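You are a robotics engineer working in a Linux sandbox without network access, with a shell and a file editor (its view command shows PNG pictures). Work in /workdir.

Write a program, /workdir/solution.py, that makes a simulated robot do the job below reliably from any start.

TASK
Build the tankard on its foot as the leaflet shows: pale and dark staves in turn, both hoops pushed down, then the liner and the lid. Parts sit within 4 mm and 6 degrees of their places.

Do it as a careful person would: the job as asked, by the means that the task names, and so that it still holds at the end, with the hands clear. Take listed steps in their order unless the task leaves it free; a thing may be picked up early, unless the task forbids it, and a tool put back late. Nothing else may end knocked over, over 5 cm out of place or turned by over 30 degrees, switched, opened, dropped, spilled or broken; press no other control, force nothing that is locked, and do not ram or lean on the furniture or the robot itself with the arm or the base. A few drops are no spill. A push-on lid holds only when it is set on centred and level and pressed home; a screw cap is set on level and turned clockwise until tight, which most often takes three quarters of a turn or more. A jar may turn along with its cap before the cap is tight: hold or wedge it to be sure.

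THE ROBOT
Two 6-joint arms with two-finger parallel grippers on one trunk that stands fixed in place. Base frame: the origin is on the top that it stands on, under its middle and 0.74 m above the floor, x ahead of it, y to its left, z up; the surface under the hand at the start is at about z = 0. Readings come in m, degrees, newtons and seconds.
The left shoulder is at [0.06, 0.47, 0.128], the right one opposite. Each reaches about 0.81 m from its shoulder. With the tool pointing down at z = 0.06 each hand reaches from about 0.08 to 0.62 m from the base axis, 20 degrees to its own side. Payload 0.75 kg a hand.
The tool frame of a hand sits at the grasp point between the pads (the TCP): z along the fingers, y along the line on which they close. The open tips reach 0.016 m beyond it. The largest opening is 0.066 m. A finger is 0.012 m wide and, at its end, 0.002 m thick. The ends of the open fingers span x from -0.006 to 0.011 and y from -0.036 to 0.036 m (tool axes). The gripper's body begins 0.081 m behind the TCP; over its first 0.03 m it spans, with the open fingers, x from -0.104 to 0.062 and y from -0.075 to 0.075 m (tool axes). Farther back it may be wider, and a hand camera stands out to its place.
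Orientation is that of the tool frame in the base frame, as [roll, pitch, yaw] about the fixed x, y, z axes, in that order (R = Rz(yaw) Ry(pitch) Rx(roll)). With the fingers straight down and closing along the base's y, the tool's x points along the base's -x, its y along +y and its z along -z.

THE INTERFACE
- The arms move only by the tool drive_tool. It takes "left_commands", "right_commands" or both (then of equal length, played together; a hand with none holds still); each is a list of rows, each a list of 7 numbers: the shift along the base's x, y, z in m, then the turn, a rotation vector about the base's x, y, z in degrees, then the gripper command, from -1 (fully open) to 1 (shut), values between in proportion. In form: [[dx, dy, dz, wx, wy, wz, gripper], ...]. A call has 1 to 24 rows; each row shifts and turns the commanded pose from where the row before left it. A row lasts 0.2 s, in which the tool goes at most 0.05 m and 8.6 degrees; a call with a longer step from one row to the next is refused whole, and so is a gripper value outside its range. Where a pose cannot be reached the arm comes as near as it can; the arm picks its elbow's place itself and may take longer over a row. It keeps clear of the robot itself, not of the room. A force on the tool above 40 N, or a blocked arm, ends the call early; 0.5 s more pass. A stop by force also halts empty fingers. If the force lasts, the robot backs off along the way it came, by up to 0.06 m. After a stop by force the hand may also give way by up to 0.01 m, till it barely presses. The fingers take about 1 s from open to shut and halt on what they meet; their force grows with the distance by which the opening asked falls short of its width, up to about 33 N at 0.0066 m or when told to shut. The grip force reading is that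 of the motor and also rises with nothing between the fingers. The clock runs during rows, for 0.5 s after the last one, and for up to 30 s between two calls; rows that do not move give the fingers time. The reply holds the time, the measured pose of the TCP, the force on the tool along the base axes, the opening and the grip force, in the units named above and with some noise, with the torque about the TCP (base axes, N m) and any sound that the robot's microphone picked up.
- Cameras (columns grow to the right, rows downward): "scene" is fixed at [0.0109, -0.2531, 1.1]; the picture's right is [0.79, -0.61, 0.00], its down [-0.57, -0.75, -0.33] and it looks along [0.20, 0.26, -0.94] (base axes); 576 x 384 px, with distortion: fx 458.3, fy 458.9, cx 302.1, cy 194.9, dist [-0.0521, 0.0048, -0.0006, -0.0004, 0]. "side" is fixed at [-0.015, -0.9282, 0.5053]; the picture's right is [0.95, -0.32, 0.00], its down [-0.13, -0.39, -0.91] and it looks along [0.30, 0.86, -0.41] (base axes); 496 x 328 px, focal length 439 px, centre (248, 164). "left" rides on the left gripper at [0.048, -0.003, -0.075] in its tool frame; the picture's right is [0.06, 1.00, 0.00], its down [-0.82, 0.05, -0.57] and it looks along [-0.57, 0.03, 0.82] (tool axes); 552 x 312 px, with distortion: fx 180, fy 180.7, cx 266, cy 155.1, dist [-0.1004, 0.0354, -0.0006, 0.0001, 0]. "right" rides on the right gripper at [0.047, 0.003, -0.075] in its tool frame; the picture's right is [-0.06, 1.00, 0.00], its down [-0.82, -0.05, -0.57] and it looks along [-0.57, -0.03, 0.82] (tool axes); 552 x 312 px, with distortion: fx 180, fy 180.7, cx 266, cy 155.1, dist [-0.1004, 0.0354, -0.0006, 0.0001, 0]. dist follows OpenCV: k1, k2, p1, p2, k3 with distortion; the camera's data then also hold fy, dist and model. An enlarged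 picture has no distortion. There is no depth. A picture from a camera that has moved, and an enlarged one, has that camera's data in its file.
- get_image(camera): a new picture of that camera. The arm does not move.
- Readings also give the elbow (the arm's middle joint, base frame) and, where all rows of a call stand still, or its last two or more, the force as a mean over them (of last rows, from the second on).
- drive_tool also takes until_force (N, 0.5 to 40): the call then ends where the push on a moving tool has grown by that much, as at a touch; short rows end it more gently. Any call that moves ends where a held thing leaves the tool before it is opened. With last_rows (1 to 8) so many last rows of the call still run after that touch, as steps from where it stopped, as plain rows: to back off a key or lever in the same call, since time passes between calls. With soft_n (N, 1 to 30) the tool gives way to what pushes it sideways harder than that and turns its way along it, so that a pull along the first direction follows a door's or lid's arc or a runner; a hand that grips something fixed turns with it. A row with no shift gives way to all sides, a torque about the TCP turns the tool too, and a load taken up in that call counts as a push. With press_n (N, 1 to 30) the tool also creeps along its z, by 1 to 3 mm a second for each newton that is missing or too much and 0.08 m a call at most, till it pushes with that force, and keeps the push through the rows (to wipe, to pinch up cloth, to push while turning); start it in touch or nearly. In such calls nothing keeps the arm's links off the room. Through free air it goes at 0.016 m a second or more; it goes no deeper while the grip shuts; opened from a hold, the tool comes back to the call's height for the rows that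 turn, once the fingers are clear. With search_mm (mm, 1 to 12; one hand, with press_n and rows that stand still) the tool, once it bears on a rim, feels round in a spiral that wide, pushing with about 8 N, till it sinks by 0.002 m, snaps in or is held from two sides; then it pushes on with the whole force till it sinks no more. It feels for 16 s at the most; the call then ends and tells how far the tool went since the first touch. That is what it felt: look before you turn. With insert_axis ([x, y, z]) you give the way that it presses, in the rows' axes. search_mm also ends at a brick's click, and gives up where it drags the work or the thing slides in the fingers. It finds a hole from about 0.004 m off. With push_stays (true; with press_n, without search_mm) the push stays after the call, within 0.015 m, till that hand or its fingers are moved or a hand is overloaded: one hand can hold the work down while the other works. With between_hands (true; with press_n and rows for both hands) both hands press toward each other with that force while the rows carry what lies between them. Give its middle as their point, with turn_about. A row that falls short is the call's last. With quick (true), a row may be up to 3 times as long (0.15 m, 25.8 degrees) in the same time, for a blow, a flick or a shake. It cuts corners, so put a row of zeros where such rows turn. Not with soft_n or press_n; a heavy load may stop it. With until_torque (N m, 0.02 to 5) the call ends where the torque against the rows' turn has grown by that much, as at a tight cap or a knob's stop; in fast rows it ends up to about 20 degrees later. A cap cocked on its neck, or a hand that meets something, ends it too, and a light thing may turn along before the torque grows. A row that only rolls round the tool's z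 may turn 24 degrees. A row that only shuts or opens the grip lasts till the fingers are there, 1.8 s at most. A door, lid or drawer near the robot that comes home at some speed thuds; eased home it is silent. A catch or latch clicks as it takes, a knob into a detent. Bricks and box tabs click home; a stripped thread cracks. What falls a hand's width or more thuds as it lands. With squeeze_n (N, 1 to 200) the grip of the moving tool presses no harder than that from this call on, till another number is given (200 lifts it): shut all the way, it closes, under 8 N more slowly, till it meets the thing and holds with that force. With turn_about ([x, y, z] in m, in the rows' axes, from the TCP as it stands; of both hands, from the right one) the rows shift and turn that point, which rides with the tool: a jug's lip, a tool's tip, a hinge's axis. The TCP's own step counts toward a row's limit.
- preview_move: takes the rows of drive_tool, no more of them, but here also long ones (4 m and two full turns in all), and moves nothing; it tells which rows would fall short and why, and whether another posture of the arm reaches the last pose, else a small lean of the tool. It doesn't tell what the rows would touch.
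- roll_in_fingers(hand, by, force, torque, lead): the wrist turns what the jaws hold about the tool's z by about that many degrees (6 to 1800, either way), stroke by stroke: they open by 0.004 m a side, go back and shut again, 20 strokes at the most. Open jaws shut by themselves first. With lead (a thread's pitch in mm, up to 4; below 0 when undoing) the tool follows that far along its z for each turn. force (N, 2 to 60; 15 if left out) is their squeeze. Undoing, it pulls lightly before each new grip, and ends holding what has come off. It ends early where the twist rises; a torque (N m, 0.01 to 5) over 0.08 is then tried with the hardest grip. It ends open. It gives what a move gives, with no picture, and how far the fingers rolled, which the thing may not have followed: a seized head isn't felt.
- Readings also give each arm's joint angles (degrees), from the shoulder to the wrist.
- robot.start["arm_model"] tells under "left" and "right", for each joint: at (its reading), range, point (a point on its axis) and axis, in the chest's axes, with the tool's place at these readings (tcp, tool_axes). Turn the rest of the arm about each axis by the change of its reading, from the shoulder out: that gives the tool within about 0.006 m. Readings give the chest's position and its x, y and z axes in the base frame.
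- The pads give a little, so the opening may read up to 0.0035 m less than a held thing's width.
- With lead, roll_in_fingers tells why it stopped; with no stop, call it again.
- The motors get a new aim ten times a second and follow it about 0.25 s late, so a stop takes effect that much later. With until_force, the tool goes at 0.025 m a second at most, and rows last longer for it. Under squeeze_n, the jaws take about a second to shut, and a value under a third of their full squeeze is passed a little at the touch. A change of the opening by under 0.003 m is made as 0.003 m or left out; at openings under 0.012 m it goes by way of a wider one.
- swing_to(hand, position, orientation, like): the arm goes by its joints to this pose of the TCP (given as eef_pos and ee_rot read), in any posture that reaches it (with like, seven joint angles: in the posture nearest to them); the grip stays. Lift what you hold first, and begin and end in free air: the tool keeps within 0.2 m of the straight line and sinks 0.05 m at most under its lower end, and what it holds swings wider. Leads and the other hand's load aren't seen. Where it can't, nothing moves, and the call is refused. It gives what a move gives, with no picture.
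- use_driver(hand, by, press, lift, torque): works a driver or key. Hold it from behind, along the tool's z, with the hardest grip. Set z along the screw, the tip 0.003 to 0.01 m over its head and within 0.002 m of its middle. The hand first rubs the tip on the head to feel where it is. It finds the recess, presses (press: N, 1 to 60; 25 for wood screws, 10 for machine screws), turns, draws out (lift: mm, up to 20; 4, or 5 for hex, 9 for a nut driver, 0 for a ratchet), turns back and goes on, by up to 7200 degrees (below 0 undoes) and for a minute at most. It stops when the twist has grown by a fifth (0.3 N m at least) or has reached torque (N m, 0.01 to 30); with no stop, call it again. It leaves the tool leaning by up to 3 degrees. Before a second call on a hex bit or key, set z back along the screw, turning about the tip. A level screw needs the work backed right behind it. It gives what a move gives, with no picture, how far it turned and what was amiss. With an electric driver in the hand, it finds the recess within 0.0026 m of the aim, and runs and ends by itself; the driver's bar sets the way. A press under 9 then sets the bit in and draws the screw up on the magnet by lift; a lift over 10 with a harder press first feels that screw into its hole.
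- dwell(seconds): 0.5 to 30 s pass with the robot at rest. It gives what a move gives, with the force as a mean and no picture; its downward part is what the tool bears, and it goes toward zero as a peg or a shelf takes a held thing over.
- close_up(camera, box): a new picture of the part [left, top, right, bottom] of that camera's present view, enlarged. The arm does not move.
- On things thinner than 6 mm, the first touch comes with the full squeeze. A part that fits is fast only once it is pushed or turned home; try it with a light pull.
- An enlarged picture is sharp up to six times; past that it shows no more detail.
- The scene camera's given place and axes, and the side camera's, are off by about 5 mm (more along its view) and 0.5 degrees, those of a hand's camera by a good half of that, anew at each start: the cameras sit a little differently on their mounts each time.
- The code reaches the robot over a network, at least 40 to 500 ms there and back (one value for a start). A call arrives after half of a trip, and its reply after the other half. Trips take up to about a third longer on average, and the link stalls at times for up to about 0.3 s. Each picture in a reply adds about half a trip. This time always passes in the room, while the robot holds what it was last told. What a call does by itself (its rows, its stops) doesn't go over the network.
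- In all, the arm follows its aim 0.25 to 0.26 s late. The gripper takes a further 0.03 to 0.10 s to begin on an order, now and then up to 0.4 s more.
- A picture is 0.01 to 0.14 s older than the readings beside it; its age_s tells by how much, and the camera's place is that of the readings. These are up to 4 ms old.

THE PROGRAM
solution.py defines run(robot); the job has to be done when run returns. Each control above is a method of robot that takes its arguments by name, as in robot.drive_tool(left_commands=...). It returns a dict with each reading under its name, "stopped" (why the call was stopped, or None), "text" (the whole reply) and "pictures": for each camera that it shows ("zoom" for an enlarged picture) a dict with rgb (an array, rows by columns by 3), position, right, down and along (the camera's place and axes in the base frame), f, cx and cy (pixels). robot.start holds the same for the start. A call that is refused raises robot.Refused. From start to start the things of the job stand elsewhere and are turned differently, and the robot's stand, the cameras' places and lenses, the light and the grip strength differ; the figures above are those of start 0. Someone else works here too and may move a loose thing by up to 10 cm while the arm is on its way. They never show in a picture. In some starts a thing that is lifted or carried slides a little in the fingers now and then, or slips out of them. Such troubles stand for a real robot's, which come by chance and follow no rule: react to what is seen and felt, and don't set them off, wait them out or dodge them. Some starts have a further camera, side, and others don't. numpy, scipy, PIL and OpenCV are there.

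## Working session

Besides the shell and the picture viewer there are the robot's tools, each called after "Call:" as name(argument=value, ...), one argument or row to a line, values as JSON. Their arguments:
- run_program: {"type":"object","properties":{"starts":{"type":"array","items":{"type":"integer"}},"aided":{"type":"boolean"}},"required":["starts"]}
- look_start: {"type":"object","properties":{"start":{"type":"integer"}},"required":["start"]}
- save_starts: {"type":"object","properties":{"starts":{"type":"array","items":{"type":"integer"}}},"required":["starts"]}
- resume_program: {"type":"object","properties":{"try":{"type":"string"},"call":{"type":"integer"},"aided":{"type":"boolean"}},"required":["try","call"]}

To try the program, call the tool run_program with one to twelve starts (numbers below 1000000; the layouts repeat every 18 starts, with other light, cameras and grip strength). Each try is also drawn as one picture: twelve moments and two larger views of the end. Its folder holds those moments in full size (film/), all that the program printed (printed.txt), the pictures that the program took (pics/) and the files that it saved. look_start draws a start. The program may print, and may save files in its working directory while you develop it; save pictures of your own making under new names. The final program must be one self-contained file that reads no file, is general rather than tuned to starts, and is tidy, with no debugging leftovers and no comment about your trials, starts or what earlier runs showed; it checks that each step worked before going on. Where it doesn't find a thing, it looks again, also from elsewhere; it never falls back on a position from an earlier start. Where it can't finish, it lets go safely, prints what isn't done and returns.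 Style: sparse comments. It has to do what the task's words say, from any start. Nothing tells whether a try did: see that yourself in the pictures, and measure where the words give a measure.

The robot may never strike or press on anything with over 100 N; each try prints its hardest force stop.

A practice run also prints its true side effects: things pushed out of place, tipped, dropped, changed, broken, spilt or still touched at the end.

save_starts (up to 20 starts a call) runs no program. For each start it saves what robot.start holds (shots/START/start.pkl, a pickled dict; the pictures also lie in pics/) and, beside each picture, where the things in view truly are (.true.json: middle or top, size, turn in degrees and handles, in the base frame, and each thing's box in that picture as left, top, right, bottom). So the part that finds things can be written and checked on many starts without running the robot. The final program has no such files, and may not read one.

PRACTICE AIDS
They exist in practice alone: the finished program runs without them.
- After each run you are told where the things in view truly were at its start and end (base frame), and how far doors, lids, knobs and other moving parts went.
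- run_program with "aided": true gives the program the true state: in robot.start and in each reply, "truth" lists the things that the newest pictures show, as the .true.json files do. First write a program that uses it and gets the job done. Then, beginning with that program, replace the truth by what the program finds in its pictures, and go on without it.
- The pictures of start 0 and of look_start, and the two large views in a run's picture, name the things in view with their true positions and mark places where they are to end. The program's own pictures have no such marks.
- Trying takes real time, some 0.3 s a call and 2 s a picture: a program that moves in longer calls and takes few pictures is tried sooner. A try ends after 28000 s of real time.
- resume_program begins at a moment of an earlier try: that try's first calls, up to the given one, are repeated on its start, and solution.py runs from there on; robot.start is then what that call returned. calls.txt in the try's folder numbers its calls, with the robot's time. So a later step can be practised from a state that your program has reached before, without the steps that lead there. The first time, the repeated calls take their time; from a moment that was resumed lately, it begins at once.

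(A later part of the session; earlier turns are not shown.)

```bash
cd /workdir; cat src/f_job.py src/g_staves.py
```

```text
# ----------------------------------------------------------------- the job

STAVE_FOOT = np.array([0.0065, 0.0, 0.0])
# The far half first. The row grows at both ends.
ORDER = (30, 60, 90, 0, 330, 300, 270, 240, 210, 180, 120, 150)
# Poses of the left hand, mirrored for the right: x, y, z, yaw and tilt.
CALIBRATION_VIEWS = ((-0.06, 0.13, 0.21, 0, 0), (-0.03, 0.1, 0.2, -60, 0), (-0.1, 0.1, 0.19, -10, 20),
                     (-0.02, 0.06, 0.17, -130, 5), (-0.04, 0.02, 0.16, -50, 25))
SEARCH_VIEWS = ((-0.03, 0.35, 0.31, -90, 0), (-0.03, 0.26, 0.31, -90, 5), (-0.2, 0.18, 0.31, -90, 0), (0.07, 0.33, 0.3, -60, 5),
                (-0.18, 0.32, 0.31, -110, 0), (-0.05, 0.2, 0.3, -90, 22), (-0.22, 0.25, 0.31, -20, 0),
                (-0.1, 0.25, 0.31, -20, 0), (0.0, 0.28, 0.3, -10, 10), (0.0, 0.42, 0.31, -80, 0))
PUSH_OPENING = 0.05


class Job:
    def __init__(self, robot):
        self.robot = robot
        self.arms = {1: Arm(robot, "left"), -1: Arm(robot, "right")}
        self.bench = None
        self.todo = ["staves", *PARTS]

    # -- getting about

    def other(self, arm):
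        return self.arms[-arm.sign]

    def ground(self, arm, margin=0.012):
        other = self.other(arm)
        return self.bench.ground(margin, more=[apply(other.tool(), other.points())])

    def park(self, arm):
        T = pose([-0.1, 0.33 * arm.sign, 0.22], DOWN)
        if norm((arm.tool() - T)[:3, 3]) > 0.04:
            arm.travel(T, self.ground(arm))

    def travel(self, arm, T, margin=0.012):
        self.park(self.other(arm))
        arm.travel(T, self.ground(arm, margin))

    def tour(self, arm, views):
        """Stops at each of these views that the arm can get to."""
        for x, y, z, yaw, tilt in views:
            T = pose([x, y * arm.sign, z], rz(rad(yaw * arm.sign)) @ DOWN @ ry(-rad(tilt)))
            if arm.joints_for(T)[1] > 0:
                try:
                    self.travel(arm, T, 0.02)
                except Trouble:
                    continue
                yield

    def strain(self, arm, poses, ground, width):
        """A cost for reaching these poses of the tool with room to spare."""
        reached = [arm.joints_for(T) for T in poses]
        spare = min(spare for _, spare in reached)
        if spare < 0.002:
            return np.inf
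        depth = max(ground.depth(apply(T, hand_points(width))).max() for T in poses)
        return np.inf if depth > ground.margin else 1000 * max(0.03 - spare, 0) + 4000 * depth + 3 * abs(reached[0][0][5])

    def easiest(self, arm, choices, ground, width, lifts=(0,)):
        """Of some (cost, pose of the tool), the one with the least cost and strain."""
        return min(((cost + self.strain(arm, [raised(T, z) for z in lifts], ground, width), T) for cost, T in choices),
                   key=lambda choice: choice[0], default=(np.inf, None))

    def watch(self, arm, best=140):
        """Puts the open hand where its camera has the tankard's mouth in view, near the best azimuth."""
        views = [(abs(azimuth - best) + 300 * r + abs(tilt - 35), pinch(polar(r, rad(azimuth * arm.sign), z), 0, azimuth * arm.sign, tilt))
                 for azimuth in (95, 110, 125, 140) for r, z in ((0.12, 0.17), (0.15, 0.18), (0.18, 0.2)) for tilt in (35, 45)]
        cost, T = self.easiest(arm, views, self.ground(arm, 0.02), OPEN)
        if cost == np.inf:
            raise Trouble(f"the {arm.side} hand has no room to look from")
        if norm((arm.tool() - T)[:3, 3]) > 0.012:
            arm.travel(T, self.ground(arm))
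        arm.set_grip(OPEN)
        self.fix(arm)

    def stand_back(self, arm):
        """Takes this hand away from the tankard, then lets both watch it."""
        self.park(self.other(arm))
        self.watch(arm)
        self.watch(self.other(arm))

    def two_looks(self):
        """Stops with both hands watching the tankard, then once more from elsewhere."""
        for azimuth in (140, 100):
            for arm in self.arms.values():
                self.watch(arm, azimuth)
            yield

    # -- measuring

    def hands(self, but=None):
        return [solid for arm in self.arms.values() for solid in arm.solids(but)]

    def fix(self, arm, views=()):
        view = arm.look()
        before = arm.tool()  # dev
        fit = arm.locate([view, *views], self.bench.marks(self.hands()))
        note('fix', arm.side, fit and (fit.count, round(fit.share, 2)), twist_of(inv(before) @ arm.tool()) * [1e3, 1e3, 1e3, 57, 57, 57])
        if not self.bench.racked: keep('fix', view, T=inv(arm.camera()), E=self.bench.marks(self.hands())(arm.camera()[:3, 3]), cam=arm.camera())  # dev
        return fit

    def find_bench(self):
        """Finds the jig roughly, as most cameras see it."""
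        pictures = self.robot.start["pictures"]
        for _ in range(3):
            places = [place for place, score in (find_jig(View(picture)) for picture in pictures.values()) if score > 0.18]
            if len(places) > 1:
                x, y, yaw = np.median(places, 0)
                self.bench = Bench(pose([x, y, 0], rz(yaw)))
                for arm in self.arms.values():
                    arm.jig = self.bench.jig
                return
            for arm in self.arms.values():
                arm.go(moved(arm.tool(), [0, 0.06 * arm.sign, 0.02]))
            pictures = {camera: self.robot.get_image(camera=camera)["pictures"][camera] for camera in pictures}
        raise Trouble("the foot was not found")

    def calibrate(self):
        for side, arm in self.arms.items():
            seated = arm.seat_camera()
            arm.go(raised(arm.tool(), 0.015), pose([-0.1, 0.33 * side, 0.24], DOWN))
            if not (seated or arm.seat_camera()):
                raise Trouble(f"the {arm.side} camera does not see its fingers")
        for arm in self.arms.values():
            known = arm.state, arm.cov.copy(), None
            for views in (CALIBRATION_VIEWS, CALIBRATION_VIEWS[::-1]):
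                arm.state, arm.cov, arm.fixed_at = known
                if sum(self.fix(arm) is not None for _ in self.tour(arm, views)) > 2:
                    break
            else:
                raise Trouble(f"the {arm.side} camera does not see the foot")

    def see(self, arm, shape, T, spread, but=(), view=None):
        """Fits a thing that is thought to be at T; the fit, in the camera's frame, also has the picture and the pose found."""
        view = view or arm.zoom(apply(inv(arm.camera()) @ T, shape.points), 6 + 400 * np.sqrt(spread[2, 2]))
        solids = self.hands(shape) + self.bench.solids(but)

        def model(eye):
            return unhidden(shape.edges(eye), eye, solids, T)
        fit = search([view], model, inv(arm.camera()) @ T, spread)
        fit.view, fit.pose, fit.doubt = view, arm.camera() @ fit.T, spread_of(0.0005, 0.5)
        note('see', arm.side, fit.count, round(fit.share, 2), fit.x * [1e3, 1e3, 1e3, 57, 57, 57])
        keep('see', view, T=fit.T, T0=inv(arm.camera()) @ T, E=model(inv(fit.T)[:3, 3]), cam=arm.camera(), **context(self, arm, shape, spread, but))
        return fit

    def see_held(self, arm):
        """Measures how the load sits in the fingers; gives the picture."""
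        T, tips = arm.tool() @ arm.sits, inv(arm.sits) @ pose(TIPS - [0, 0, 0.003])
        spread = spread_of([0.002, 0.0012, 0.002], [1, 3, 1.5], tips)
        fit = self.see(arm, arm.load, T, spread)
        if fit.share < 0.62:
            wide = self.see(arm, arm.load, T, spread_of([0.005, 0.002, 0.006], [4, 10, 4], tips))
            fit = wide if wide.share > fit.share + 0.05 else fit
        if fit.share < 0.4:
            raise Trouble("it is not seen in the fingers")
        arm.held = arm.sits = arm.seat() @ fit.T
        return fit.view

    def see_mouth(self, views):
        """How far the staves' tops have swayed, from some (arm, picture); not a number if none shows them."""
        mouth, spread = self.bench.ring(STAVE_TOP - 0.02), spread_of([0.003, 0.003, 0.001], [0.3, 0.3, 2], pose(UP * STAVE_TOP))
        fits = [fit for arm, view in views if (fit := self.see(arm, mouth, np.eye(4), spread, view=view)).share > 0.45]
        return apply(fuse(fits, spread), UP * STAVE_TOP) * [1, 1, 0] if fits else np.full(3, np.nan)

    def check_staves(self):
        for _ in self.two_looks():
            self.bench.sway = self.see_mouth([(arm, None) for arm in self.arms.values()])
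            note('MOUTH', self.bench.sway * 1e3)
            if np.isfinite(self.bench.sway).all():
                return
        raise Trouble("the staves do not stand")

    def measure(self, arm, watcher):
        """Measures where the hand is and how its load sits.

        If the other hand watches, it sees the load from the side and tells how the tankard's mouth has swayed.
        """
        view = self.see_held(arm)
        fixed = self.fix(arm, [view])
        if not watcher:
            return np.zeros(3)
        T, tips = arm.tool() @ arm.held, inv(arm.held) @ pose(TIPS)
        spread = spread_of(0.004, 2, tips)
        aside = watcher.zoom(apply(inv(watcher.camera()), np.vstack([apply(T, arm.load.points), self.bench.ring(0.11).points])), 8)
        fits = [self.see(arm, arm.load, T, spread, view=view), self.see(watcher, arm.load, T, spread, view=aside)]
        fits[0].doubt += spread_of(0.0007 if fixed else 0.002, 0.2 if fixed else 0.6, tips)
        step = fuse([fit for fit in fits if fit.share > 0.55], spread)
        arm.held = arm.held @ step
        note('fused', twist_of(step) * [1e3, 1e3, 1e3, 57, 57, 57], 'truth-own', versus(arm.load, T), 'truth-fused', versus(arm.load, T @ step))
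        return self.see_mouth([(watcher, aside)])

    # -- handling

    def hover(self, arm, T, opening):
        arm.set_grip(opening)
        self.travel(arm, clear_of(T))

    def grip(self, arm, shape, source, grasp, width, **options):
        T = source @ grasp
        back = way_out(T)
        arm.go(moved(T, back * 0.009), step=0.015)
        arm.settle(T, TIPS, 0, back * 0.007, 0.001)
        if abs(apply(arm.tool(), TIPS)[2] - apply(T, TIPS)[2]) > 0.002:
            arm.sink(TIPS, apply(T, TIPS)[2])
        opening = arm.width
        arm.set_grip(0, wait=4, **options)
        note('width', arm.width * 1e3, (apply(arm.tool(), TIPS) - apply(T, TIPS)) * 1e3)
        if not 0.4 * width < arm.width < width + 0.004:
            self.let_go(arm, opening)
            raise Lost("the fingers missed it")
        arm.load, arm.source, arm.gripped = shape, source, arm.width
        arm.held = arm.sits = inv(arm.tool()) @ source

    def enter(self, arm, mouth, point, wait, back, depth, tolerance, watcher=None, hidden=False):
        """Brings the load from its pose wait into an opening at mouth, till its point is some depth down.

        A load that is hidden there is checked by the readings alone.
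        """
        level, above = apply(mouth, point)[2], 0.01 if watcher else 0.008
        at_rest = self.measure(arm, watcher)

        def measure():
            change = np.nan_to_num(self.measure(arm, watcher) - at_rest)
            if watcher: note('sway', at_rest * 1e3, change * 1e3)
            return unit(change) * max(norm(change) - 0.001, 0)

        def inside(sway):
            T = arm.tool() @ arm.held
            miss = apply(T, point) - apply(mouth, point) - sway
            note('entry', miss * 1e3, deg(turn_of(T[:3, :3] @ mouth[:3, :3].T)))
            return -miss[2] - (0.04 * lean(T) if watcher else 0) > depth and norm(miss[:2]) < 0.005

        for attempt in range(5):
            sway = measure() if attempt else np.zeros(3)
            lead, T = apply(arm.held, point), moved(mouth, sway) @ inv(arm.held)
            arm.go(moved(T, back + UP * (above + 0.002)), step=0.01, gently=True)
            if arm.settle(T, lead, above, back, tolerance) < 0.0025:
                for push in (0.004, 0.006):
                    arm.sink(apply(arm.held, point), level - depth - push)
                    if inside(sway) and (hidden or inside(measure())):
                        return
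            lift = level + 0.014 - apply(arm.tool() @ arm.held, point)[2]
            arm.go(raised(arm.tool(), max(lift, 0.008)), wait @ inv(arm.held), step=0.01, gently=True)
        raise Trouble("it does not go in")

    def let_go(self, arm, opening):
        arm.load = None
        arm.set_grip(opening, wait=3)
        arm.go(clear_of(arm.tool()), step=0.012, gently=True)

    def put_back(self, arm):
        """Sets the load, if there is one, down where it was taken from."""
        if arm.load:
            if norm((arm.tool() @ arm.held - arm.source)[:2, 3]) > 0.01:
                self.travel(arm, raised(arm.source, 0.034) @ inv(arm.held))
                with contextlib.suppress(Trouble):
                    self.measure(arm, None)
                arm.settle(raised(arm.source, 0.016) @ inv(arm.held), apply(arm.held, STAVE_FOOT), 0.008, UP * 0.004, 0.0007)
            arm.go(arm.source @ inv(arm.held), step=0.004, gently=True, rest=2)
            self.let_go(arm, arm.gripped + 0.016)

    # -- the staves

    def stave_way(self, angle):
        """A stave comes in from outside and from the free side, where its wedge shape has room.

        Gives those two directions, its pose at the groove's mouth and its pose before that.
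        """
        slot = slot_place(angle)
        free = [s for s in (1, -1) if (angle + 30 * s) % 360 not in self.bench.standing]
        aside = slot[:3, 1] * sum(free)
        away = slot[:3, 0] * (2, 1, 0.7)[len(free)] + aside
        mouth = moved(slot, UP * (BOSS_TOP - GROOVE_FLOOR) + aside * 0.0008)
        return away, aside, mouth, moved(mouth, UP * 0.022 + away * 0.01)

    def stave_grasp(self, arm, source, angle, least):
        """The cost and the grasp with which this arm takes a stave from source to a slot with the least reach to spare."""
        slot, wait, choices = slot_place(angle), self.stave_way(angle)[-1], []
        for side, tilt in itertools.product((1, -1), range(0, 31, 5)):
            crowded = any(T is not source and a == (angle + 30 * side) % 360 for a, T in self.bench.standing.items())
            grasp = pinch([0.0045, 0, STAVE_LENGTH - 0.013], 0.001, 90 * side, tilt)
            poses = (clear_of(source @ grasp), raised(source @ grasp, 0.034), wait @ grasp, slot @ grasp, clear_of(slot @ grasp))
            spare = min(arm.joints_for(T)[1] for T in poses)
            if spare > least:
                choices.append((tilt + crowded * (tilt + 3) + 1500 * max(0.025 - spare, 0), grasp))
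        return min(choices, key=lambda choice: choice[0], default=None)

    def plan_stave(self, angle):
        """Which stave goes to a slot, and its legs as (arm, slot, grasp). Out of reach, it waits in a free slot."""
        side = 1 if angle % 60 == 0 else -1
        arm, other = self.arms[side], self.arms[-side]
        staves = [(12 * key[1], key, source) for key, source in self.bench.racked.items() if key[0] == side]
        for least in (0.005, 0.002, -0.001):
            plans = [(found[0] - far, key, [(arm, angle, found[1])])
                     for far, key, source in staves if (found := self.stave_grasp(arm, source, angle, least))]
            for via in set(ORDER) - set(self.bench.standing) - {angle} if not plans else ():
                second = self.stave_grasp(other, slot_place(via), angle, least)
                near = sum((via + d) % 360 in self.bench.standing for d in (30, -30))
                plans += [(first[0] + second[0] + 50 * near - far, key, [(arm, via, first[1]), (other, angle, second[1])])
                          for far, key, source in staves if second and (first := self.stave_grasp(arm, source, via, least))]
            if plans:
                note('least', least)
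                return min(plans, key=lambda plan: plan[0])[1:]
        raise Trouble(f"no stave can be brought to the slot at {angle} degrees")

    def pick_stave(self, arm, source, grasp, from_foot):
        """Takes a stave from a rack or from the foot, which must not come along."""
        def foot_seen():
            return self.see(arm, self.bench.ring(0.02), np.eye(4), spread_of(0.0007, [0.3, 0.3, 1.5])).share if from_foot else 1

        before = foot_seen()
        self.grip(arm, STAVE, source, grasp, 0.009)
        arm.lift()
        if foot_seen() < 0.55 * before:
            note('JAM')
            raise Trouble("a stave sticks in the foot")

    def place_stave(self, arm, angle):
        slot, (away, aside, mouth, wait) = slot_place(angle), self.stave_way(angle)
        behind = (angle + 30 * np.sign(inv(arm.held)[1, 0])) % 360 in self.bench.standing
        self.travel(arm, wait @ inv(arm.held))
        self.enter(arm, mouth, STAVE_FOOT, wait, (UP + away) * 0.004, 0.004, 0.0006, hidden=behind)
        arm.go(moved(slot, -aside * 0.0004 - UP * 0.001) @ inv(arm.held), step=0.004, rest=2)
        note('seat', twist_of(inv(slot) @ arm.tool() @ arm.held) * [1e3, 1e3, 1e3, 57, 57, 57], arm.force)
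        if (arm.tool() @ arm.held)[2, 3] > GROOVE_FLOOR + 0.0015:
            arm.sink(apply(arm.held, STAVE_FOOT), GROOVE_FLOOR - 0.003)
        self.let_go(arm, 0.024)

    def stands(self, arm, angle):
        """Whether a stave is seen in this slot, from here or else from above it."""
        slot, spread = slot_place(angle), spread_of([0.0007, 0.0015, 0.001], 1.5)
        if self.see(arm, STAVE, slot, spread).share > 0.45:
            return True
        arm.set_grip(OPEN)
        return any(self.fix(arm) and self.see(arm, STAVE, slot, spread).share > 0.55 for _ in self.tour(arm, CALIBRATION_VIEWS))

    def move_stave(self, arm, shelf, key, grasp, angle):
        source = shelf[key]
        for _ in range(5):
            self.hover(arm, source @ grasp, 0.03)
            self.fix(arm)
            del shelf[key]
            taken = False
            try:
                self.pick_stave(arm, source, grasp, shelf is self.bench.standing)
                taken = True
                self.place_stave(arm, angle)
            except Trouble as trouble:
                note('RETRY', angle, str(trouble))
                if arm.load or not taken:
                    self.put_back(arm)
                    shelf[key] = source
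                    continue
            if not self.stands(arm, angle):
                break
            self.bench.standing[angle] = slot_place(angle)
            return
        raise Trouble(f"no stave stands in the slot at {angle} degrees")

    def build_staves(self):
        for angle in ORDER:
            key, legs = self.plan_stave(angle)
            note('PLAN', angle, key, [(a.side, v, round(deg(np.arccos(-g[2, 2])))) for a, v, g in legs])
            shelf = self.bench.racked
            for arm, slot, grasp in legs:
                self.move_stave(arm, shelf, key, grasp, slot)
                shelf, key = self.bench.standing, slot
        self.stand_back(arm)
```

```bash
cd /workdir; cat src/h_parts.py src/c_task.py
```

```text
    # -- the loose parts

    def see_loose(self, arm, name, guesses, fallen, least):
        """The pose of a part that rests near one of the guesses, if it is seen. One that has fallen may lean on something."""
        part, but = PARTS[name], [self.bench.loose.get(name)]
        for shifts, turns in (([0.005, 0.005, 0.002], [1.5, 1.5, 6]), (0.009, 10))[:1 + fallen]:
            fits = [(self.see(arm, part.shape, T, spread_of(shifts, turns, pose(part.shape.middle, T[:3, :3].T)), but), T) for T in guesses]
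            fit, T = max(fits, key=lambda pair: pair[0].share)
            note('SPOT', name, T[:3, 3] * 1e3, fit.pose[:3, 3] * 1e3, round(fit.share, 2), round(deg(lean(fit.pose))))
            if fit.share > least + 0.08 * (name == "handle hoop") and fit.count > 40:
                return fit.pose @ pose(R=rz(heading(inv(fit.pose) @ T) * (part.same is ROUND)))
        return None

    def scan(self, arm, fallen):
        """Looks from here for the parts whose places are not known; the one named may have fallen."""
        view, bench = arm.look(), self.bench
        keep('scan', view, cam=arm.camera())
        for name in ("handle hoop", "plain hoop", "liner", "lid"):
            if name in bench.loose or name in bench.fitted:
                continue
            part, ground = PARTS[name], bench.ground(0.02)

            def free(P):
                return ((ground.near[..., -1][ground.cells(P)] < 0.021) & (norm(P, axis=-1) > 0.075) & (P[..., 0] > -0.36)
                        & (norm((P - arm.camera()[:3, 3])[..., :2], axis=-1) < 0.4))
            guesses = spot(view, arm.camera(), arm.clear, free, part.looks)
            if name == fallen == "liner":
                guesses = spot(view, arm.camera(), arm.clear, free, LYING_LOOKS)[:2] + guesses
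            for T in guesses:
                X = apply(inv(arm.camera()) @ T, part.shape.points)
                if (view.shows(X) & arm.clear(X)).mean() < 0.7:
                    continue
                if name == "liner" and lean(T) > 1:
                    T = self.see_loose(arm, name, [T], True, 0.45)
                    T = None if T is None else self.see_loose(arm, name, [T, T @ END_OVER_END], False, 0.65)
                else:
                    T = self.see_loose(arm, name, [T], name == fallen, 0.55)
                if T is not None and ground.heights[ground.cells(apply(T, part.shape.middle))] < 0.13:
                    bench.loose[name] = T
                    break

    def find(self, name, fallen):
        """Looks for a part, and for the others that lie on its side."""
        for rounds, side in enumerate(np.array([1, -1, 1]) * PARTS[name].side):
            arm = self.arms[side]
            if name in self.bench.loose:
                return
            arm.set_grip(OPEN)
            for k, _ in enumerate(self.tour(arm, SEARCH_VIEWS)):
                self.scan(arm, name if fallen or rounds else None)
                missing = [n for n in PARTS if PARTS[n].side == side and n not in (*self.bench.loose, *self.bench.fitted)]
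                if name in self.bench.loose and (not missing or k > 3):
                    return
        raise Trouble(f"the {name} was not found")

    def plan_part(self, name):
        """The arm, the part's pose as the grasp meets it, the grasp, and the part's pose at its place."""
        part, T = PARTS[name], self.bench.loose[name]
        ground, plans = self.bench.ground(0.008, [T]), []
        for arm, (cost, grasp) in itertools.product(self.arms.values(), part.grasps):
            lifts = part.mouth - part.home[2, 3] + np.array([0.025, 0])
            there, home = self.easiest(arm, [(0, part.home @ S @ grasp) for S in part.same], ground, part.opening, lifts)
            if there < np.inf:
                here, source = self.easiest(arm, [(0, T @ S @ grasp) for S in part.same], ground, part.opening, (0.04, 0))
                plans.append((cost + here + there + 20 * (arm.sign != part.side), arm, source @ inv(grasp), grasp, home @ inv(grasp)))
        cost, *plan = min(plans, key=lambda plan: plan[0], default=(np.inf,))
        if cost == np.inf:
            raise Trouble(f"the {name} cannot be taken as it lies")
        note('PLAN', name, cost, plan[0].side, deg(np.arccos(-plan[2][2, 2])), deg(heading(plan[1])), (plan[3] @ plan[2])[:2, 3] * 1e3)
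        return plan

    def take(self, arm, name, source, grasp, opening, width, **options):
        """Looks again from close by, as the part may have been moved, and grips it."""
        shape, loose = PARTS[name].shape, self.bench.loose
        self.hover(arm, source @ grasp, opening)
        loose[name] = T = self.see_loose(arm, name, [source], True, 0.5)
        if T is None:
            del loose[name]
        if T is None or norm(apply(T, shape.points) - apply(source, shape.points), axis=1).max() > 0.02:
            raise Lost(f"the {name} has been moved")
        del loose[name]
        self.grip(arm, shape, T, grasp, width, **options)

    def stand_up(self, name):
        """Sets the lying liner on its end, or else lays it down where it can be taken for that."""
        self.find("lid", False)
        T = self.bench.loose[name]
        ground, plans = self.bench.ground(0.008, [T]), []
        for arm, (cost, grasp) in itertools.product(self.arms.values(), FLANK_GRASPS):
            here = self.strain(arm, [clear_of(T @ grasp), raised(T @ grasp, 0.034), T @ grasp], ground, OPEN)
            spots = [pose([x, y * arm.sign, 0]) for x in (-0.16, -0.08, 0, 0.08) for y in (0.24, 0.31)] if here < np.inf else []
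            rests = [(100 * abs(spot[0, 3]), spot @ S) for spot in spots for S in ROUND[::2]] + [(500, spot @ ROUND[12] @ LINER_LYING) for spot in spots[4:]]
            rests = [(more, rest @ grasp) for more, rest in rests if ground.depth(apply(rest, BARREL) + UP * 0.02).max() < 0.001]
            there, last = self.easiest(arm, rests, ground, OPEN, (0.034, 0))
            plans.append((cost + here + there, arm, grasp, last))
        cost, arm, grasp, last = min(plans, key=lambda plan: plan[0])
        if cost == np.inf:
            raise Trouble(f"the {name} cannot be stood up")
        note('STANDUP', cost, arm.side, deg(np.arccos(-(T @ grasp)[2, 2])), deg(np.arccos(-last[2, 2])), last[:3, 3] * 1e3)
        self.take(arm, name, T, grasp, OPEN, 0.064)
        arm.lift()
        rest = last @ inv(grasp)
        self.travel(arm, raised(rest, 0.034) @ inv(arm.held))
        keep('standup', arm.look(), cam=arm.camera()); tell('standup', 'liner')
        arm.go(raised(rest, -0.002) @ inv(arm.held), step=0.005, gently=True, rest=2)
        arm.load = None
        arm.set_grip(OPEN, wait=3)
        arm.go(arm.tool() @ pose(-UP * 0.04), step=0.008, gently=True)
        self.bench.loose[name] = rest
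        tell('stood', 'liner')

    def turn_over(self, name):
        """Turns the handle hoop right side up.

        Lifted in a loose grip it swings till it hangs. Gripped hard, it is tipped further and laid down on its far rim.
        """
        part, T = PARTS[name], self.bench.loose[name]
        ground, plans = self.bench.ground(0.008, [T]), []
        middle, corner = apply(T, part.shape.middle) * [1, 1, 0], apply(T, HANDLE_CORNER)
        rests = [pose(middle, rz(heading(T) + rad(a))) @ moved(HANDLE_LYING, -part.shape.middle * [1, 1, 0]) for a in (0, 180, 25, -25, 155, -155)]
        rests = [rest for rest in rests if ground.depth(apply(rest, part.shape.points) + UP * 0.012).max() < 0.001]

        def grasps(T, best, side):
            return [(abs(tilt - best), pinch(apply(T, HANDLE_CORNER), 0.004, deg(heading(T)) + 90 - 90 * side, tilt * side))
                    for tilt in range(0, 61, 5)]

        for arm, side in itertools.product(self.arms.values(), (1, -1)):
            here, first = self.easiest(arm, grasps(T, 35, side), ground, part.opening, (0.14, 0))
            tipped = [way for rest in rests for way in grasps(rest, 70 - deg(np.arccos(-first[2, 2])), -side)]
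            there, last = self.easiest(arm, tipped, ground, part.opening, (0.09, 0))
            plans.append((here + there, arm, first, last))
        cost, arm, first, last = min(plans, key=lambda plan: plan[0])
        if cost == np.inf:
            raise Trouble(f"the {name} cannot be turned over")
        note('FLIP', cost, arm.side, deg(np.arccos(-first[2, 2])), deg(np.arccos(-last[2, 2])), first[:3, 3] * 1e3, last[:3, 3] * 1e3)
        try:
            self.take(arm, name, T, inv(T) @ first, part.opening, part.width, squeeze_n=2.5)
            arm.go(raised(arm.tool(), 0.02), raised(moved(first, (middle - corner) * [1, 1, 0]), 0.14), step=0.012, gently=True, rest=4)
        finally:
            arm.send(arm.still(3), squeeze_n=200)
        arm.go(raised(last, 0.1), step=0.02)
        arm.go(last, step=0.008, gently=True, rest=2)
        self.let_go(arm, part.opening)

    def place_part(self, arm, name, home):
        """The plain hoop slides down by itself; the other parts are taken to their places in the hand."""
        part, watcher = PARTS[name], self.other(arm)
        mouth = moved(home, UP * (part.mouth - home[2, 3]) + self.bench.sway)
        wait = raised(mouth, 0.035 if arm.joints_for(raised(mouth, 0.035) @ inv(arm.held))[1] > 0.002 else 0.025)
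        self.travel(arm, wait @ inv(arm.held), 0.024)
        self.watch(watcher)
        try:
            self.enter(arm, mouth, np.zeros(3), wait, UP * 0.005, part.depth, 0.0008, watcher)
            if name in ("handle hoop", "liner"):
                arm.go(raised(home, 0.012) @ inv(arm.held), step=0.005)
                self.measure(arm, watcher)
                arm.settle(home @ inv(arm.held), apply(arm.held, part.shape.top), 0.007, UP * 0.005, 0.0007)
            if name != "plain hoop":
                top = apply(arm.held, part.shape.top)
                arm.sink(top, apply(home, part.shape.top)[2] - part.press)
                note('seat', (apply(arm.tool(), top) - apply(home, part.shape.top)) * 1e3, deg(turn_of((arm.tool() @ arm.held @ inv(home))[:3, :3])), arm.force)
        except Lost as lost:
            print(f"{name}: {lost}")
        self.bench.fitted[name] = mouth
        self.let_go(arm, part.width + (0.01 if name == "plain hoop" else 0.018))
        self.stand_back(arm)

    def inspect(self, name):
        """Measures with both cameras how a part sits on the tankard: by how much its top misses, and how it leans."""
        part, fitted = PARTS[name], self.bench.fitted
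        span = 0.01 if name == "lid" else part.mouth - part.home[2, 3]
        spread = spread_of([0.003, 0.003, 0.004], 3, pose(part.shape.top))
        room = np.vstack([apply(raised(part.home, z), part.shape.points) for z in (0, min(span, 0.03 if name == "liner" else 1))])
        found = []
        for _ in self.two_looks():
            views = [(arm, arm.zoom(apply(inv(arm.camera()), room[room[:, 2] > (name == "liner") * 0.11]))) for arm in self.arms.values()]
            for T in [raised(part.home, z) for z in np.arange(0, span + 0.01, 0.012)]:
                fits = [self.see(arm, part.shape, T, spread, [fitted[name]], view) for arm, view in views]
                found.append((np.mean([fit.share for fit in fits]), T @ fuse([fit for fit in fits if fit.share > 0.5], spread)))
                if found[-1][0] > 0.68:
                    break
            share, T = max(found, key=lambda pair: pair[0])
            if share > 0.5:
                fitted[name], miss = T, apply(T, part.shape.top) - apply(part.home, part.shape.top)
                note('INSPECT', name, share, miss * 1e3, deg(turn_of(T[:3, :3] @ part.home[:3, :3].T)))
                tell(name)
                return miss, lean(T)
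        del fitted[name]
        raise Lost(f"the {name} is not on the tankard")

    def push_poses(self, name, arm):
        """Ways to push a part down at its rim, as (cost, fingertip, the tool at the touch, the tool clear of it).

        The handle hoop is high up, where a slanting push would lean the staves. It gets one open finger,
        right under the wrist, while the other hangs in the tankard.
        """
        (r, z), T = PARTS[name].rim, self.bench.fitted[name]
        for azimuth in np.arange(45, 181, 15) * arm.sign:
            out, touch = polar(1, rad(azimuth)), apply(T, polar(r, rad(azimuth) - heading(T), z))
            cost = -8000 * (touch - apply(T, UP * z))[2]
            if name != "handle hoop":
                for tilt in (25, 35) if abs(azimuth + 90) > 40 or "handle hoop" not in self.bench.fitted else ():
                    R = pinch(touch, 0, azimuth, tilt)[:3, :3]
                    yield cost + tilt, NIB, pose(touch - R @ NIB, R), pose(touch - R @ NIB + (out + UP) * 0.02, R)
            elif abs(azimuth + 90) > 20:
                over = touch + out * 0.005 + UP * ((LINER_TOP if "liner" in self.bench.fitted else STAVE_TOP) + 0.014 - touch[2])
                for side, tilt in itertools.product((1, -1), (0, 10)):
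                    tip = TIPS + [0, side * (PUSH_OPENING / 2 + 0.001), 0]
                    R = turn(np.cross(UP, out) * rad(7)) @ pinch(touch, 0, azimuth + 90 * side, tilt)[:3, :3]
                    yield 2 * cost + 3 * tilt, tip, pose(touch - R @ tip, R), pose(over - R @ tip, R)

    def push(self, name):
        """Pushes a part down where it is highest."""
        part, bench = PARTS[name], self.bench
        ground = bench.ground(0.008, [*bench.standing.values(), *bench.fitted.values()])
        opening = PUSH_OPENING * (name == "handle hoop")
        cost, arm, tip, T, clear = min(((cost + self.strain(arm, way[1:], ground, opening), arm, *way)
                                        for arm in self.arms.values() for cost, *way in self.push_poses(name, arm)), key=lambda plan: plan[0])
        if cost == np.inf:
            raise Trouble(f"the {name} is out of reach")
        touch = apply(T, tip)
        out = unit(touch * [1, 1, 0])
        arm.set_grip(opening)
        self.travel(arm, clear)
        self.fix(arm)
        arm.go(moved(T, out * 0.005 + UP * 0.013), step=0.008, gently=True)
        if arm.settle(T, tip, 0.008, (out + UP) * 0.004, 0.0008) < 0.002:
            arm.sink(tip, max(part.home[2, 3] + part.rim[1], touch[2] - 0.01) - (0.008 if opening else 0.004))
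        note('PUSH', name, arm.side, cost, deg(np.arctan2(out[1], out[0])), (apply(arm.tool(), tip) - touch) @ np.c_[out, np.cross(UP, out), UP] * 1e3, arm.force)
        arm.go(moved(arm.tool(), out * 0.004 + UP * 0.01), clear, step=0.008, gently=True)
        self.stand_back(arm)

    def drive_home(self, name, least):
        """Pushes a part at least so often, and on till it is down and level."""
        for pushes in range(6):
            miss, tilt = self.inspect(name)
            if pushes >= least and max(miss[2] / MOST_OFF, tilt / MOST_TILT) < 0.85 + 0.2 * (pushes - least):
                return
            if pushes < 5:
                self.push(name)
        raise Trouble(f"the {name} does not go down")

    def straighten(self):
        """The staves lean easily. Fingers that close on the lid's knob over the foot's middle draw them upright."""
        part, bench = PARTS["lid"], self.bench
        for _ in range(4):
            miss = (apply(bench.fitted["lid"], part.shape.top) - apply(part.home, part.shape.top)) * [1, 1, 0]
            if norm(miss) < 0.0017:
                return
            ground = bench.ground(0.008, [*bench.standing.values(), *bench.fitted.values()])
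            goal = moved(part.home, -0.25 * miss) @ pose(R=rz(np.arctan2(miss[1], miss[0]) + np.pi / 2))
            grasps = [(cost + 60 * abs(S[1, 0]), goal @ S @ grasp) for cost, grasp in part.grasps for S in ROUND]
            cost, T, arm = min(((*self.easiest(arm, grasps, ground, part.opening, (0.036, 0)), arm) for arm in self.arms.values()),
                               key=lambda plan: plan[0])
            if cost == np.inf:
                raise Trouble("the lid is out of reach")
            note('STRAIGHTEN', arm.side, cost, miss * 1e3, T[:3, 1])
            self.hover(arm, T, part.opening)
            self.fix(arm)
            with contextlib.suppress(Lost):
                self.grip(arm, part.shape, goal, inv(goal) @ T, part.width)
                self.let_go(arm, part.opening)
            self.stand_back(arm)
            self.drive_home("lid", 0)

    def fit_part(self, name):
        part, loose = PARTS[name], self.bench.loose
        for attempt in range(12):
            self.check_staves()
            self.find(name, attempt > 0)
            try:
                if lean(loose[name]) > rad(60) and name in ("liner", "handle hoop"):
                    (self.stand_up if name == "liner" else self.turn_over)(name)
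                    continue
                arm, source, grasp, home = self.plan_part(name)
                self.take(arm, name, source, grasp, part.opening, part.width)
                arm.lift()
                self.see_held(arm)
                self.place_part(arm, name, home)
                self.drive_home(name, "hoop" in name)
                return
            except Trouble as trouble:
                note('RETRY', name, str(trouble))
                if name in self.bench.fitted:
                    raise
                for arm in self.arms.values():
                    self.put_back(arm)
                if not isinstance(trouble, Lost):
                    loose.clear()
        raise Trouble(f"the {name} could not be fitted")

    # -- the whole

    def build(self):
        self.find_bench()
        set_foot(self)  # dev
        self.calibrate()
        self.build_staves()
        self.todo.remove("staves")
        tell('staves'); save_job(self)
        self.fit_parts()

    def fit_parts(self):
        for name in PARTS:
            if name in self.bench.fitted: continue  # dev
            if name == "lid":
                self.drive_home("handle hoop", 0)
            self.fit_part(name)
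            self.todo.remove(name)
            save_job(self, name.split()[0] + '.pkl')  # dev
        self.straighten()
        for name in ("handle hoop", "lid"):
            miss, tilt = self.inspect(name)
            if norm(miss) > MOST_OFF or tilt > MOST_TILT:
                self.todo.append(name)

    def wind_up(self):
        for step, arm in itertools.product((self.put_back, self.park), self.arms.values()):
            with contextlib.suppress(Trouble, self.robot.Refused):
                step(arm)


# ------------------------------------------------- how the parts are handled

def pinch(middle, depth, azimuth, tilt):
    """The tool with its shut tips some depth past a point. Its camera is on the side of azimuth, and it leans that way."""
    R = rz(rad(azimuth + 180)) @ DOWN @ ry(-rad(tilt))
    return pose(middle + depth * R[:, 2] - R @ TIPS, R)


def way_out(T):
    return unit(UP - T[:3, 2])


def clear_of(T):
    return moved(T, way_out(T) * 0.036)


def wall_grasps(radius, top, bite, most, places=(0,)):
    return [(tilt, pinch(polar(radius, rad(a), top), bite / np.cos(rad(tilt)), a + azimuth, tilt))
            for a in places for azimuth in (90, -90) for tilt in range(0, most + 1, 5)]


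def headings(step, T=np.eye(4)):
    return [pose(R=rz(rad(a))) @ T for a in range(0, 360, step)]


MOST_OFF, MOST_TILT = 0.004, rad(6)
STAVE_TOP = GROOVE_FLOOR + STAVE_LENGTH
LINER_TOP = BOSS_TOP + 0.127
HANDLE_BAR = np.array([[56, 0, 9], [66, 0, 9], [76, 0, 6], [82, 0, -4], [82, 0, -18], [82, 0, -32], [74, 0, -46], [62, 0, -48]]) / 1000
HANDLE_CORNER, HANDLE_LYING = np.array([0.08, 0, 0]), pose(UP * 0.0222, ry(rad(-28)))
HANDLE_PATCHES = [ring_patch(0.0458), patch(WALNUT, HANDLE_BAR, np.vstack([HANDLE_BAR + [0, y, 0] for y in (-0.03, 0.03)]))]
ROUND, AS_IS = headings(15), [np.eye(4)]

# The liner is wider than the fingers open. Lying, it is gripped just above its widest line.
LINER_LYING, END_OVER_END = pose([-0.0635, 0, 0.034], ry(np.pi / 2)), pose(UP * 0.127, rx(np.pi))
LYING_LOOKS = [(headings(10, LINER_LYING)[:18], [flank_patch(GLOSS, 0.034, 0.127)])]
BARREL = np.vstack([circle(0.045, z, 12)[:, :3] for z in np.linspace(0, 0.127, 5)])
FLANK_GRASPS = [(abs(tilt - 35), inv(LINER_LYING) @ pinch([-0.002, 0, 0.043 + 0.005 * abs(np.sin(rad(tilt)))], 0, 90 - 90 * side, tilt * side))
                for tilt in (-30, -15, 0, 15, 25, 35, 45) for side in (1, -1)]

# For each part: how it looks and may lie, its grasps with their costs, the turns that leave it the same,
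# the opening before a grasp and the width in it, its place, at which height and how far it has to enter,
# how far it is pressed past its place, and the radius and height at which it can be pushed.
PARTS = {
    "plain hoop": SimpleNamespace(
        shape=PLAIN, side=1, looks=[(AS_IS, [ring_patch(0.0478)])],
        grasps=wall_grasps(0.0478, 0.016, 0.0095, 30), same=ROUND, opening=0.028, width=0.003,
        home=pose(UP * (GROOVE_FLOOR + 0.036)), mouth=STAVE_TOP, depth=0.0015, rim=(0.0468, 0.016)),
    "handle hoop": SimpleNamespace(
        shape=HANDLED, side=-1,
        looks=[(headings(10, T), HANDLE_PATCHES) for T in (HANDLE_LYING, pose(UP * 0.016, rx(np.pi)), pose(UP * 0.061))],
        grasps=[(abs(tilt - 15), pinch([0.08, 0, 0.003], 0.009, 0, tilt)) for tilt in range(5, 56, 5)],
        same=AS_IS, opening=0.04, width=0.0155,
        home=pose(UP * (GROOVE_FLOOR + 0.096), rz(rad(-90))), mouth=STAVE_TOP, depth=0.004, press=0.0, rim=(0.0455, 0.016)),
    "liner": SimpleNamespace(
        shape=LINER, side=1, looks=[(AS_IS, [disc_patch(STEEL, 0.033, 0.127)])],
        grasps=wall_grasps(0.0325, 0.127, 0.0125, 45), same=ROUND, opening=0.026, width=0.003,
        home=pose(UP * BOSS_TOP), mouth=STAVE_TOP, depth=0.005, press=0.004, rim=(0.029, 0.127)),
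    "lid": SimpleNamespace(
        shape=LID, side=-1, looks=[(AS_IS, [disc_patch(WALNUT, 0.039, 0.012)])],
        grasps=[(tilt, pinch([0, 0, 0.034], 0.009, 0, tilt)) for tilt in range(0, 36, 5)], same=ROUND, opening=0.05, width=0.023,
        home=pose(UP * (LINER_TOP - 0.008)), mouth=LINER_TOP, depth=0.003, press=0.003, rim=(0.028, 0.014)),
}
```

```bash
cd /workdir; cat dev_tail.py lib.py st.sh; cat src/a_math.py
```

```text
# ---- dev logging
import pickle
LOG=[]
class Rec:
    def __init__(s,robot): s._r=robot; s.start=robot.start; s.Refused=robot.Refused; s.n=0; s.last=None
    def __getattr__(s,name):
        f=getattr(s._r,name)
        def g(**k):
            r=f(**k); s.n+=1
            if 'truth' in r and r.get('pictures'): s.truth=r['truth']
            if r.get('stopped'): note('STOP',name,r['stopped'])
            if 'left_eef_pos' in r:
                s.last=r
                ex=[l for l in r['text'].split('\n') if not l.startswith(('t:','left','right','chest'))]
                if ex: note('TEXT',ex)
            return r
        return g
REC=None; LINES=[]
def note(*a):
    with np.printoptions(precision=2,suppress=True,linewidth=200):
        LINES.append(f'[{REC.n if REC else 0}] '+' '.join(f'{x:.2f}' if isinstance(x,float) else str(x) for x in a))
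def keep(tag,view,**k):
    v=View.__new__(View); v.__dict__.update(view.__dict__); v.rgb=view.rgb.astype(np.uint8)
    LOG.append(dict(tag=tag,n=REC.n,view=v.__dict__,**k))
TRACE=[]; FOOTXY=[]
_read=Arm.read
def _traced(self,reply):
    _read(self,reply)
    if hasattr(self,'command') and not reply['stopped']:
        TRACE.append(np.r_[REC.n,self.sign,self.aim(),self.q,self.force,reply[self.side+'_moment'],self.way,self.load is not None])
Arm.read=_traced
def shape_name(shape): return ([k for k,v in globals().items() if v is shape]+['ring'])[0]
def context(job,arm,shape,spread,but):
    return dict(shape=shape_name(shape),spread=spread,side=arm.sign,hands=[(a.tool(),a.width,a.load and a.load is not shape and shape_name(a.load),a.held) for a in job.arms.values()],things=[(shape_name(s),T) for s,T in job.bench.things(but)])
def tell(tag,which=None):
    if 'truth' not in REC.start: return
    things=REC.get_image(camera='scene')['truth']
    things=things['things'] if isinstance(things,dict) else things
    if which: return note('TRUTH',tag,[(t['centre'],t['yaw'],t['tilt']) for t in things if which in t['name']])
    if not FOOTXY: FOOTXY.append(FOOT_GUESS[0])
    f=np.r_[FOOTXY[0],0]; out=[]
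    st=[t for t in things if 'stave' in t['name'] and norm((np.array(t['centre'])-f)[:2])<0.07]
    if st: out+=[len(st),'staves',(np.mean([t['centre'] for t in st],0)-f)*1e3,'zmax',max(t['centre'][2] for t in st)*1e3,'tilt',max(t['tilt'] for t in st)]
    for t in things:
        if 'stave' not in t['name'] and norm((np.array(t['centre'])-f)[:2])<0.07: out+=['|',t['name'].split()[0],(np.array(t['centre'])-f)*1e3,t['tilt']]+[t['yaw']]*('handle' in t['name'])
    note('TRUTH',tag,*out)
FOOT_GUESS=[]
def set_foot(job):
    p=job.bench.jig[:2,3]; FOOT_GUESS[:]=[np.array([min((.27,.32,.37),key=lambda v:abs(v-p[0])),min((.01,-.04),key=lambda v:abs(v-p[1]))])]
def run(robot):
    global REC
    REC=Rec(robot)
    try: main(REC)
    except Exception:
        import traceback; LINES.append(traceback.format_exc()); print(traceback.format_exc()[-600:])
    finally:
        open('log.txt','w').write('\n'.join(LINES)+'\n'); pickle.dump(LOG,open('log.pkl','wb')); np.save('trace.npy',np.array(TRACE))
def save_job(job,name='job.pkl'):
    def flat(o):
        return {k:(flat(v) if isinstance(v,View) else v) for k,v in o.__dict__.items() if k not in('robot','rgb','load')}
    d=dict(n=REC.n,todo=job.todo,arms={s:flat(a) for s,a in job.arms.items()},bench=flat(job.bench))
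    pickle.dump(d,open(name,'wb'))
def load_job(robot,blob):
    import base64
    d=min((pickle.loads(base64.b64decode(b)) for b in blob),key=lambda d:sum(norm(d['arms'][s]['told'][:3,3]-robot.start[k+'_eef_pos']) for s,k in ((1,'left'),(-1,'right'))))
    def make(c,x):
        o=c.__new__(c); o.__dict__.update(x); return o
    REC.n=d["n"]; job=Job.__new__(Job); job.robot=robot; job.bench=make(Bench,{'loose':{},'fitted':{},'sway':np.zeros(3),**d['bench']}); job.arms={}; job.todo=d.get('todo',list(PARTS))
    for s,x in d['arms'].items():
        a=job.arms[s]=make(Arm,x); a.lens=make(View,x['lens']); a.robot=robot; a.load=None; a.held=a.sits=None; a.sign=s
    set_foot(job); return job
def versus(shape,T):
    key={'PLAIN':'plain','HANDLED':'handle','LINER':'liner','LID':'lid'}.get(shape_name(shape))
    things=getattr(REC,'truth',[]) if 'truth' in REC.start else []
    things=things['things'] if isinstance(things,dict) else things
    for t in things:
        if key and key in t['name']: return np.round((np.array(t['centre'])-np.r_[FOOT_GUESS[0],0]-apply(T,shape.middle))*1e3,1)
import glob,pickle,sys
exec(''.join(open(f).read() for f in sorted(glob.glob('/workdir/src/*.py'))))
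from PIL import Image
np.set_printoptions(precision=2,suppress=True,linewidth=200)
class Fake:
    def __init__(s,n): s.start=pickle.load(open(f'/workdir/shots/{n}/start.pkl','rb'))
def view_of(e):
    v=View.__new__(View); v.__dict__.update(e['view']); v.rgb=v.rgb.astype(np.float32); return v
import functools
@functools.lru_cache(8)
def logof(run): return pickle.load(open((glob.glob(f'/workdir/runs/{run}/log.pkl')+glob.glob(f'/workdir/runs/{run}*/log.pkl'))[0],'rb'))
def mont(ims,n,out='/workdir/v/a.png'):
    w=max(i.shape[1] for i in ims);h=max(i.shape[0] for i in ims)
    W=np.zeros((h*((len(ims)+n-1)//n),w*n,3),np.uint8)
    for k,i in enumerate(ims): W[h*(k//n):h*(k//n)+i.shape[0],w*(k%n):w*(k%n)+i.shape[1]]=np.clip(i if i.ndim==3 else i[...,None],0,255)
    Image.fromarray(W).save(out)
def draw(v,T=None,P=None,k=1,im=None,col=(255,255,0)):
    if im is None: im=cv2.resize(v.rgb.astype(np.uint8),None,fx=k,fy=k,interpolation=cv2.INTER_CUBIC)
    if T is not None:
        X=apply(T,P[:,:3])
        for u in v.pixels(X)[v.shows(X,0)]:
            x,y=np.round((u+.5)*k-.5).astype(int); im[y:y+1+(k>1.5),x:x+1+(k>1.5)]=col
    return im
def note(*a): pass
def keep(*a,**k): pass
def tell(*a): pass
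def context(*a): return {}
def resee(e,spread=None,T0=None,shape=None):
    """repeat a logged see()"""
    G=globals(); shape=shape or G[e['shape']]; T0=e['T0'] if T0 is None else T0
    solids=[solid(T,finger_corners(w,s)) for T,w,_,_ in e['hands'] for s in (1,-1)]+[G[n].solid(T@h) for T,_,n,h in e['hands'] if n]+[G[n].solid(T) for n,T in e['things']]
    model=lambda eye: unhidden(shape.edges(eye),eye,solids,e['cam']@T0)
    f=search([view_of(e)],model,T0,e['spread'] if spread is None else spread); f.E=model(inv(f.T)[:3,3]); return f
def sheet(run,n=3,sel=slice(None),k=1,out='/workdir/v/a.png'):
    ims=[]
    for e in logof(run)[sel]:
        im=draw(view_of(e),e.get('T'),e.get('E'),k,col=(0,255,255)); cv2.putText(im,f"{e['n']} {e['tag']}",(5,20),0,.6,(255,255,0),2); ims.append(im)
    mont(ims,n,out)
import json,time
FOOT={0:(.32,-.04),4:(.32,-.04),17:(.32,-.04),6:(.32,.01),15:(.32,.01),2:(.37,-.04),10:(.37,-.04),14:(.37,-.04),13:(.27,.01),16:(.27,-.04)}
def truth_job(n):
    """job with the staves built and the loose parts at their true places"""
    job=Job(Fake(n)); B=job.bench=Bench(np.eye(4)); f=FOOT.get(n,(.37,.01)); th={}
    B.jig=pose([*f,0])
    for a in job.arms.values(): a.jig=B.jig; a.q=a.joints_for(pose([-0.1,0.33*a.sign,0.22],DOWN))[0]
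    B.racked={}; B.standing={a:slot_place(a) for a in ORDER}
    for p in glob.glob(f'/workdir/shots/{n}/pics/*.true.json'):
        for t in json.load(open(p))['things']: th[t['name']]=t
    for name,part in PARTS.items():
        for k,t in th.items():
            if name in k:
                R=rz(rad(t['yaw']))
                if name=='handle hoop': R=R@(ry(rad(-28)) if 20<t['tilt']<40 else rx(np.pi) if t['tilt']>90 else np.eye(3))
                B.loose[name]=pose(np.array(t['centre'])-[*f,0]-R@part.shape.middle,R)
    return job
def show(items,n=2,k=1.5,out='/workdir/v/a.png',dots=True):
    """items: (run, call, index among that call's entries)"""
    ims=[]
    for run,c,i in items:
        e=[e for e in logof(run) if e['n']==c][i]
        im=draw(view_of(e),e.get('T') if dots else None,e.get('E'),k,col=(0,255,255)); cv2.putText(im,f"{run[-2:]} {e['n']} {e['tag']}",(5,20),0,.6,(255,255,0),2); ims.append(im)
    mont(ims,n,out)
def saved_job(path):
    d=pickle.load(open(path,'rb'))
    def make(c,x):
        o=c.__new__(c); o.__dict__.update(x); return o
    job=Job.__new__(Job); job.bench=make(Bench,d['bench']); job.arms={}
    for s,x in d['arms'].items():
        a=job.arms[s]=make(Arm,x); a.lens=make(View,x['lens']); a.load=None
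    return job
def versus(*a): pass
#!/bin/bash
# one line per start of a run: st.sh 024
for d in /workdir/runs/$1_start*; do echo "${d##*start}: $(grep -c 'settle' $d/log.txt)s $(grep -c 'PUSH' $d/log.txt)p $(grep -c 'DETOUR' $d/log.txt)d $(grep -h 'JAM\|RETRY\|TROUBLE\|STOP\|Error' $d/log.txt | cut -c1-70 | tr '\n' ';') $(grep 'TRUTH \(end\|fail\)' $d/log.txt | sed 's/.*TRUTH//; s/staves.*zmax//; s/  */ /g; s/\.00//g' | cut -c1-170)"; done
"""Builds the stave tankard on its foot with two arms.

All planning is done in the frame of the jig (origin on the bench under the
middle of the foot). The hand cameras measure where each hand truly is by
fitting the jig's edges, and a filter turns that into a calibration of the arm.
"""
import contextlib
import itertools
from types import SimpleNamespace

import cv2
import numpy as np
from scipy.ndimage import gaussian_filter1d
from scipy.spatial import ConvexHull
from scipy.spatial.transform import Rotation

rad = np.radians
deg = np.degrees
norm = np.linalg.norm
UP = np.array([0.0, 0.0, 1.0])
DOWN = np.diag([-1.0, 1.0, -1.0])


class Trouble(Exception):
    """A step did not work."""


class Lost(Trouble):
    """A thing is not where it was thought to be."""


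# ---------------------------------------------------------------- geometry

def turn(v):
    return cv2.Rodrigues(np.asarray(v, float))[0]


def turn_of(R):
    v = 0.5 * np.array([R[2, 1] - R[1, 2], R[0, 2] - R[2, 0], R[1, 0] - R[0, 1]])
    s, c = norm(v), 0.5 * (np.trace(R) - 1)
    if c < -0.9:
        return Rotation.from_matrix(R).as_rotvec()
    return v * (np.arctan2(s, c) / s if s > 1e-9 else 1.0)


def rx(a):
    c, s = np.cos(a), np.sin(a)
    return np.array([[1, 0, 0], [0, c, -s], [0, s, c]])


def ry(a):
    c, s = np.cos(a), np.sin(a)
    return np.array([[c, 0, s], [0, 1, 0], [-s, 0, c]])


def rz(a):
    c, s = np.cos(a), np.sin(a)
    return np.array([[c, -s, 0], [s, c, 0], [0, 0, 1]])


def pose(p=(0, 0, 0), R=np.eye(3)):
    T = np.eye(4)
    T[:3, :3], T[:3, 3] = R, p
    return T


def inv(T):
    return pose(-T[:3, :3].T @ T[:3, 3], T[:3, :3].T)


def apply(T, P):
    return np.asarray(P, float) @ T[:3, :3].T + T[:3, 3]


def twist(x):
    return pose(x[:3], turn(x[3:]))


def twist_of(T):
    return np.r_[T[:3, 3], turn_of(T[:3, :3])]


def moved(T, d):
    return pose(T[:3, 3] + d, T[:3, :3])


def raised(T, dz):
    return moved(T, UP * dz)


def unit(v):
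    v = np.asarray(v, float)
    return v / (norm(v, axis=-1, keepdims=True) + 1e-12)


def wrap(a):
    return (a + np.pi) % (2 * np.pi) - np.pi


def polar(r, a, z=0.0):
    return np.array([r * np.cos(a), r * np.sin(a), z])


def lean(T):
    return np.arccos(np.clip(T[2, 2], -1, 1))


def heading(T):
    return np.arctan2(T[1, 0], T[0, 0])
```

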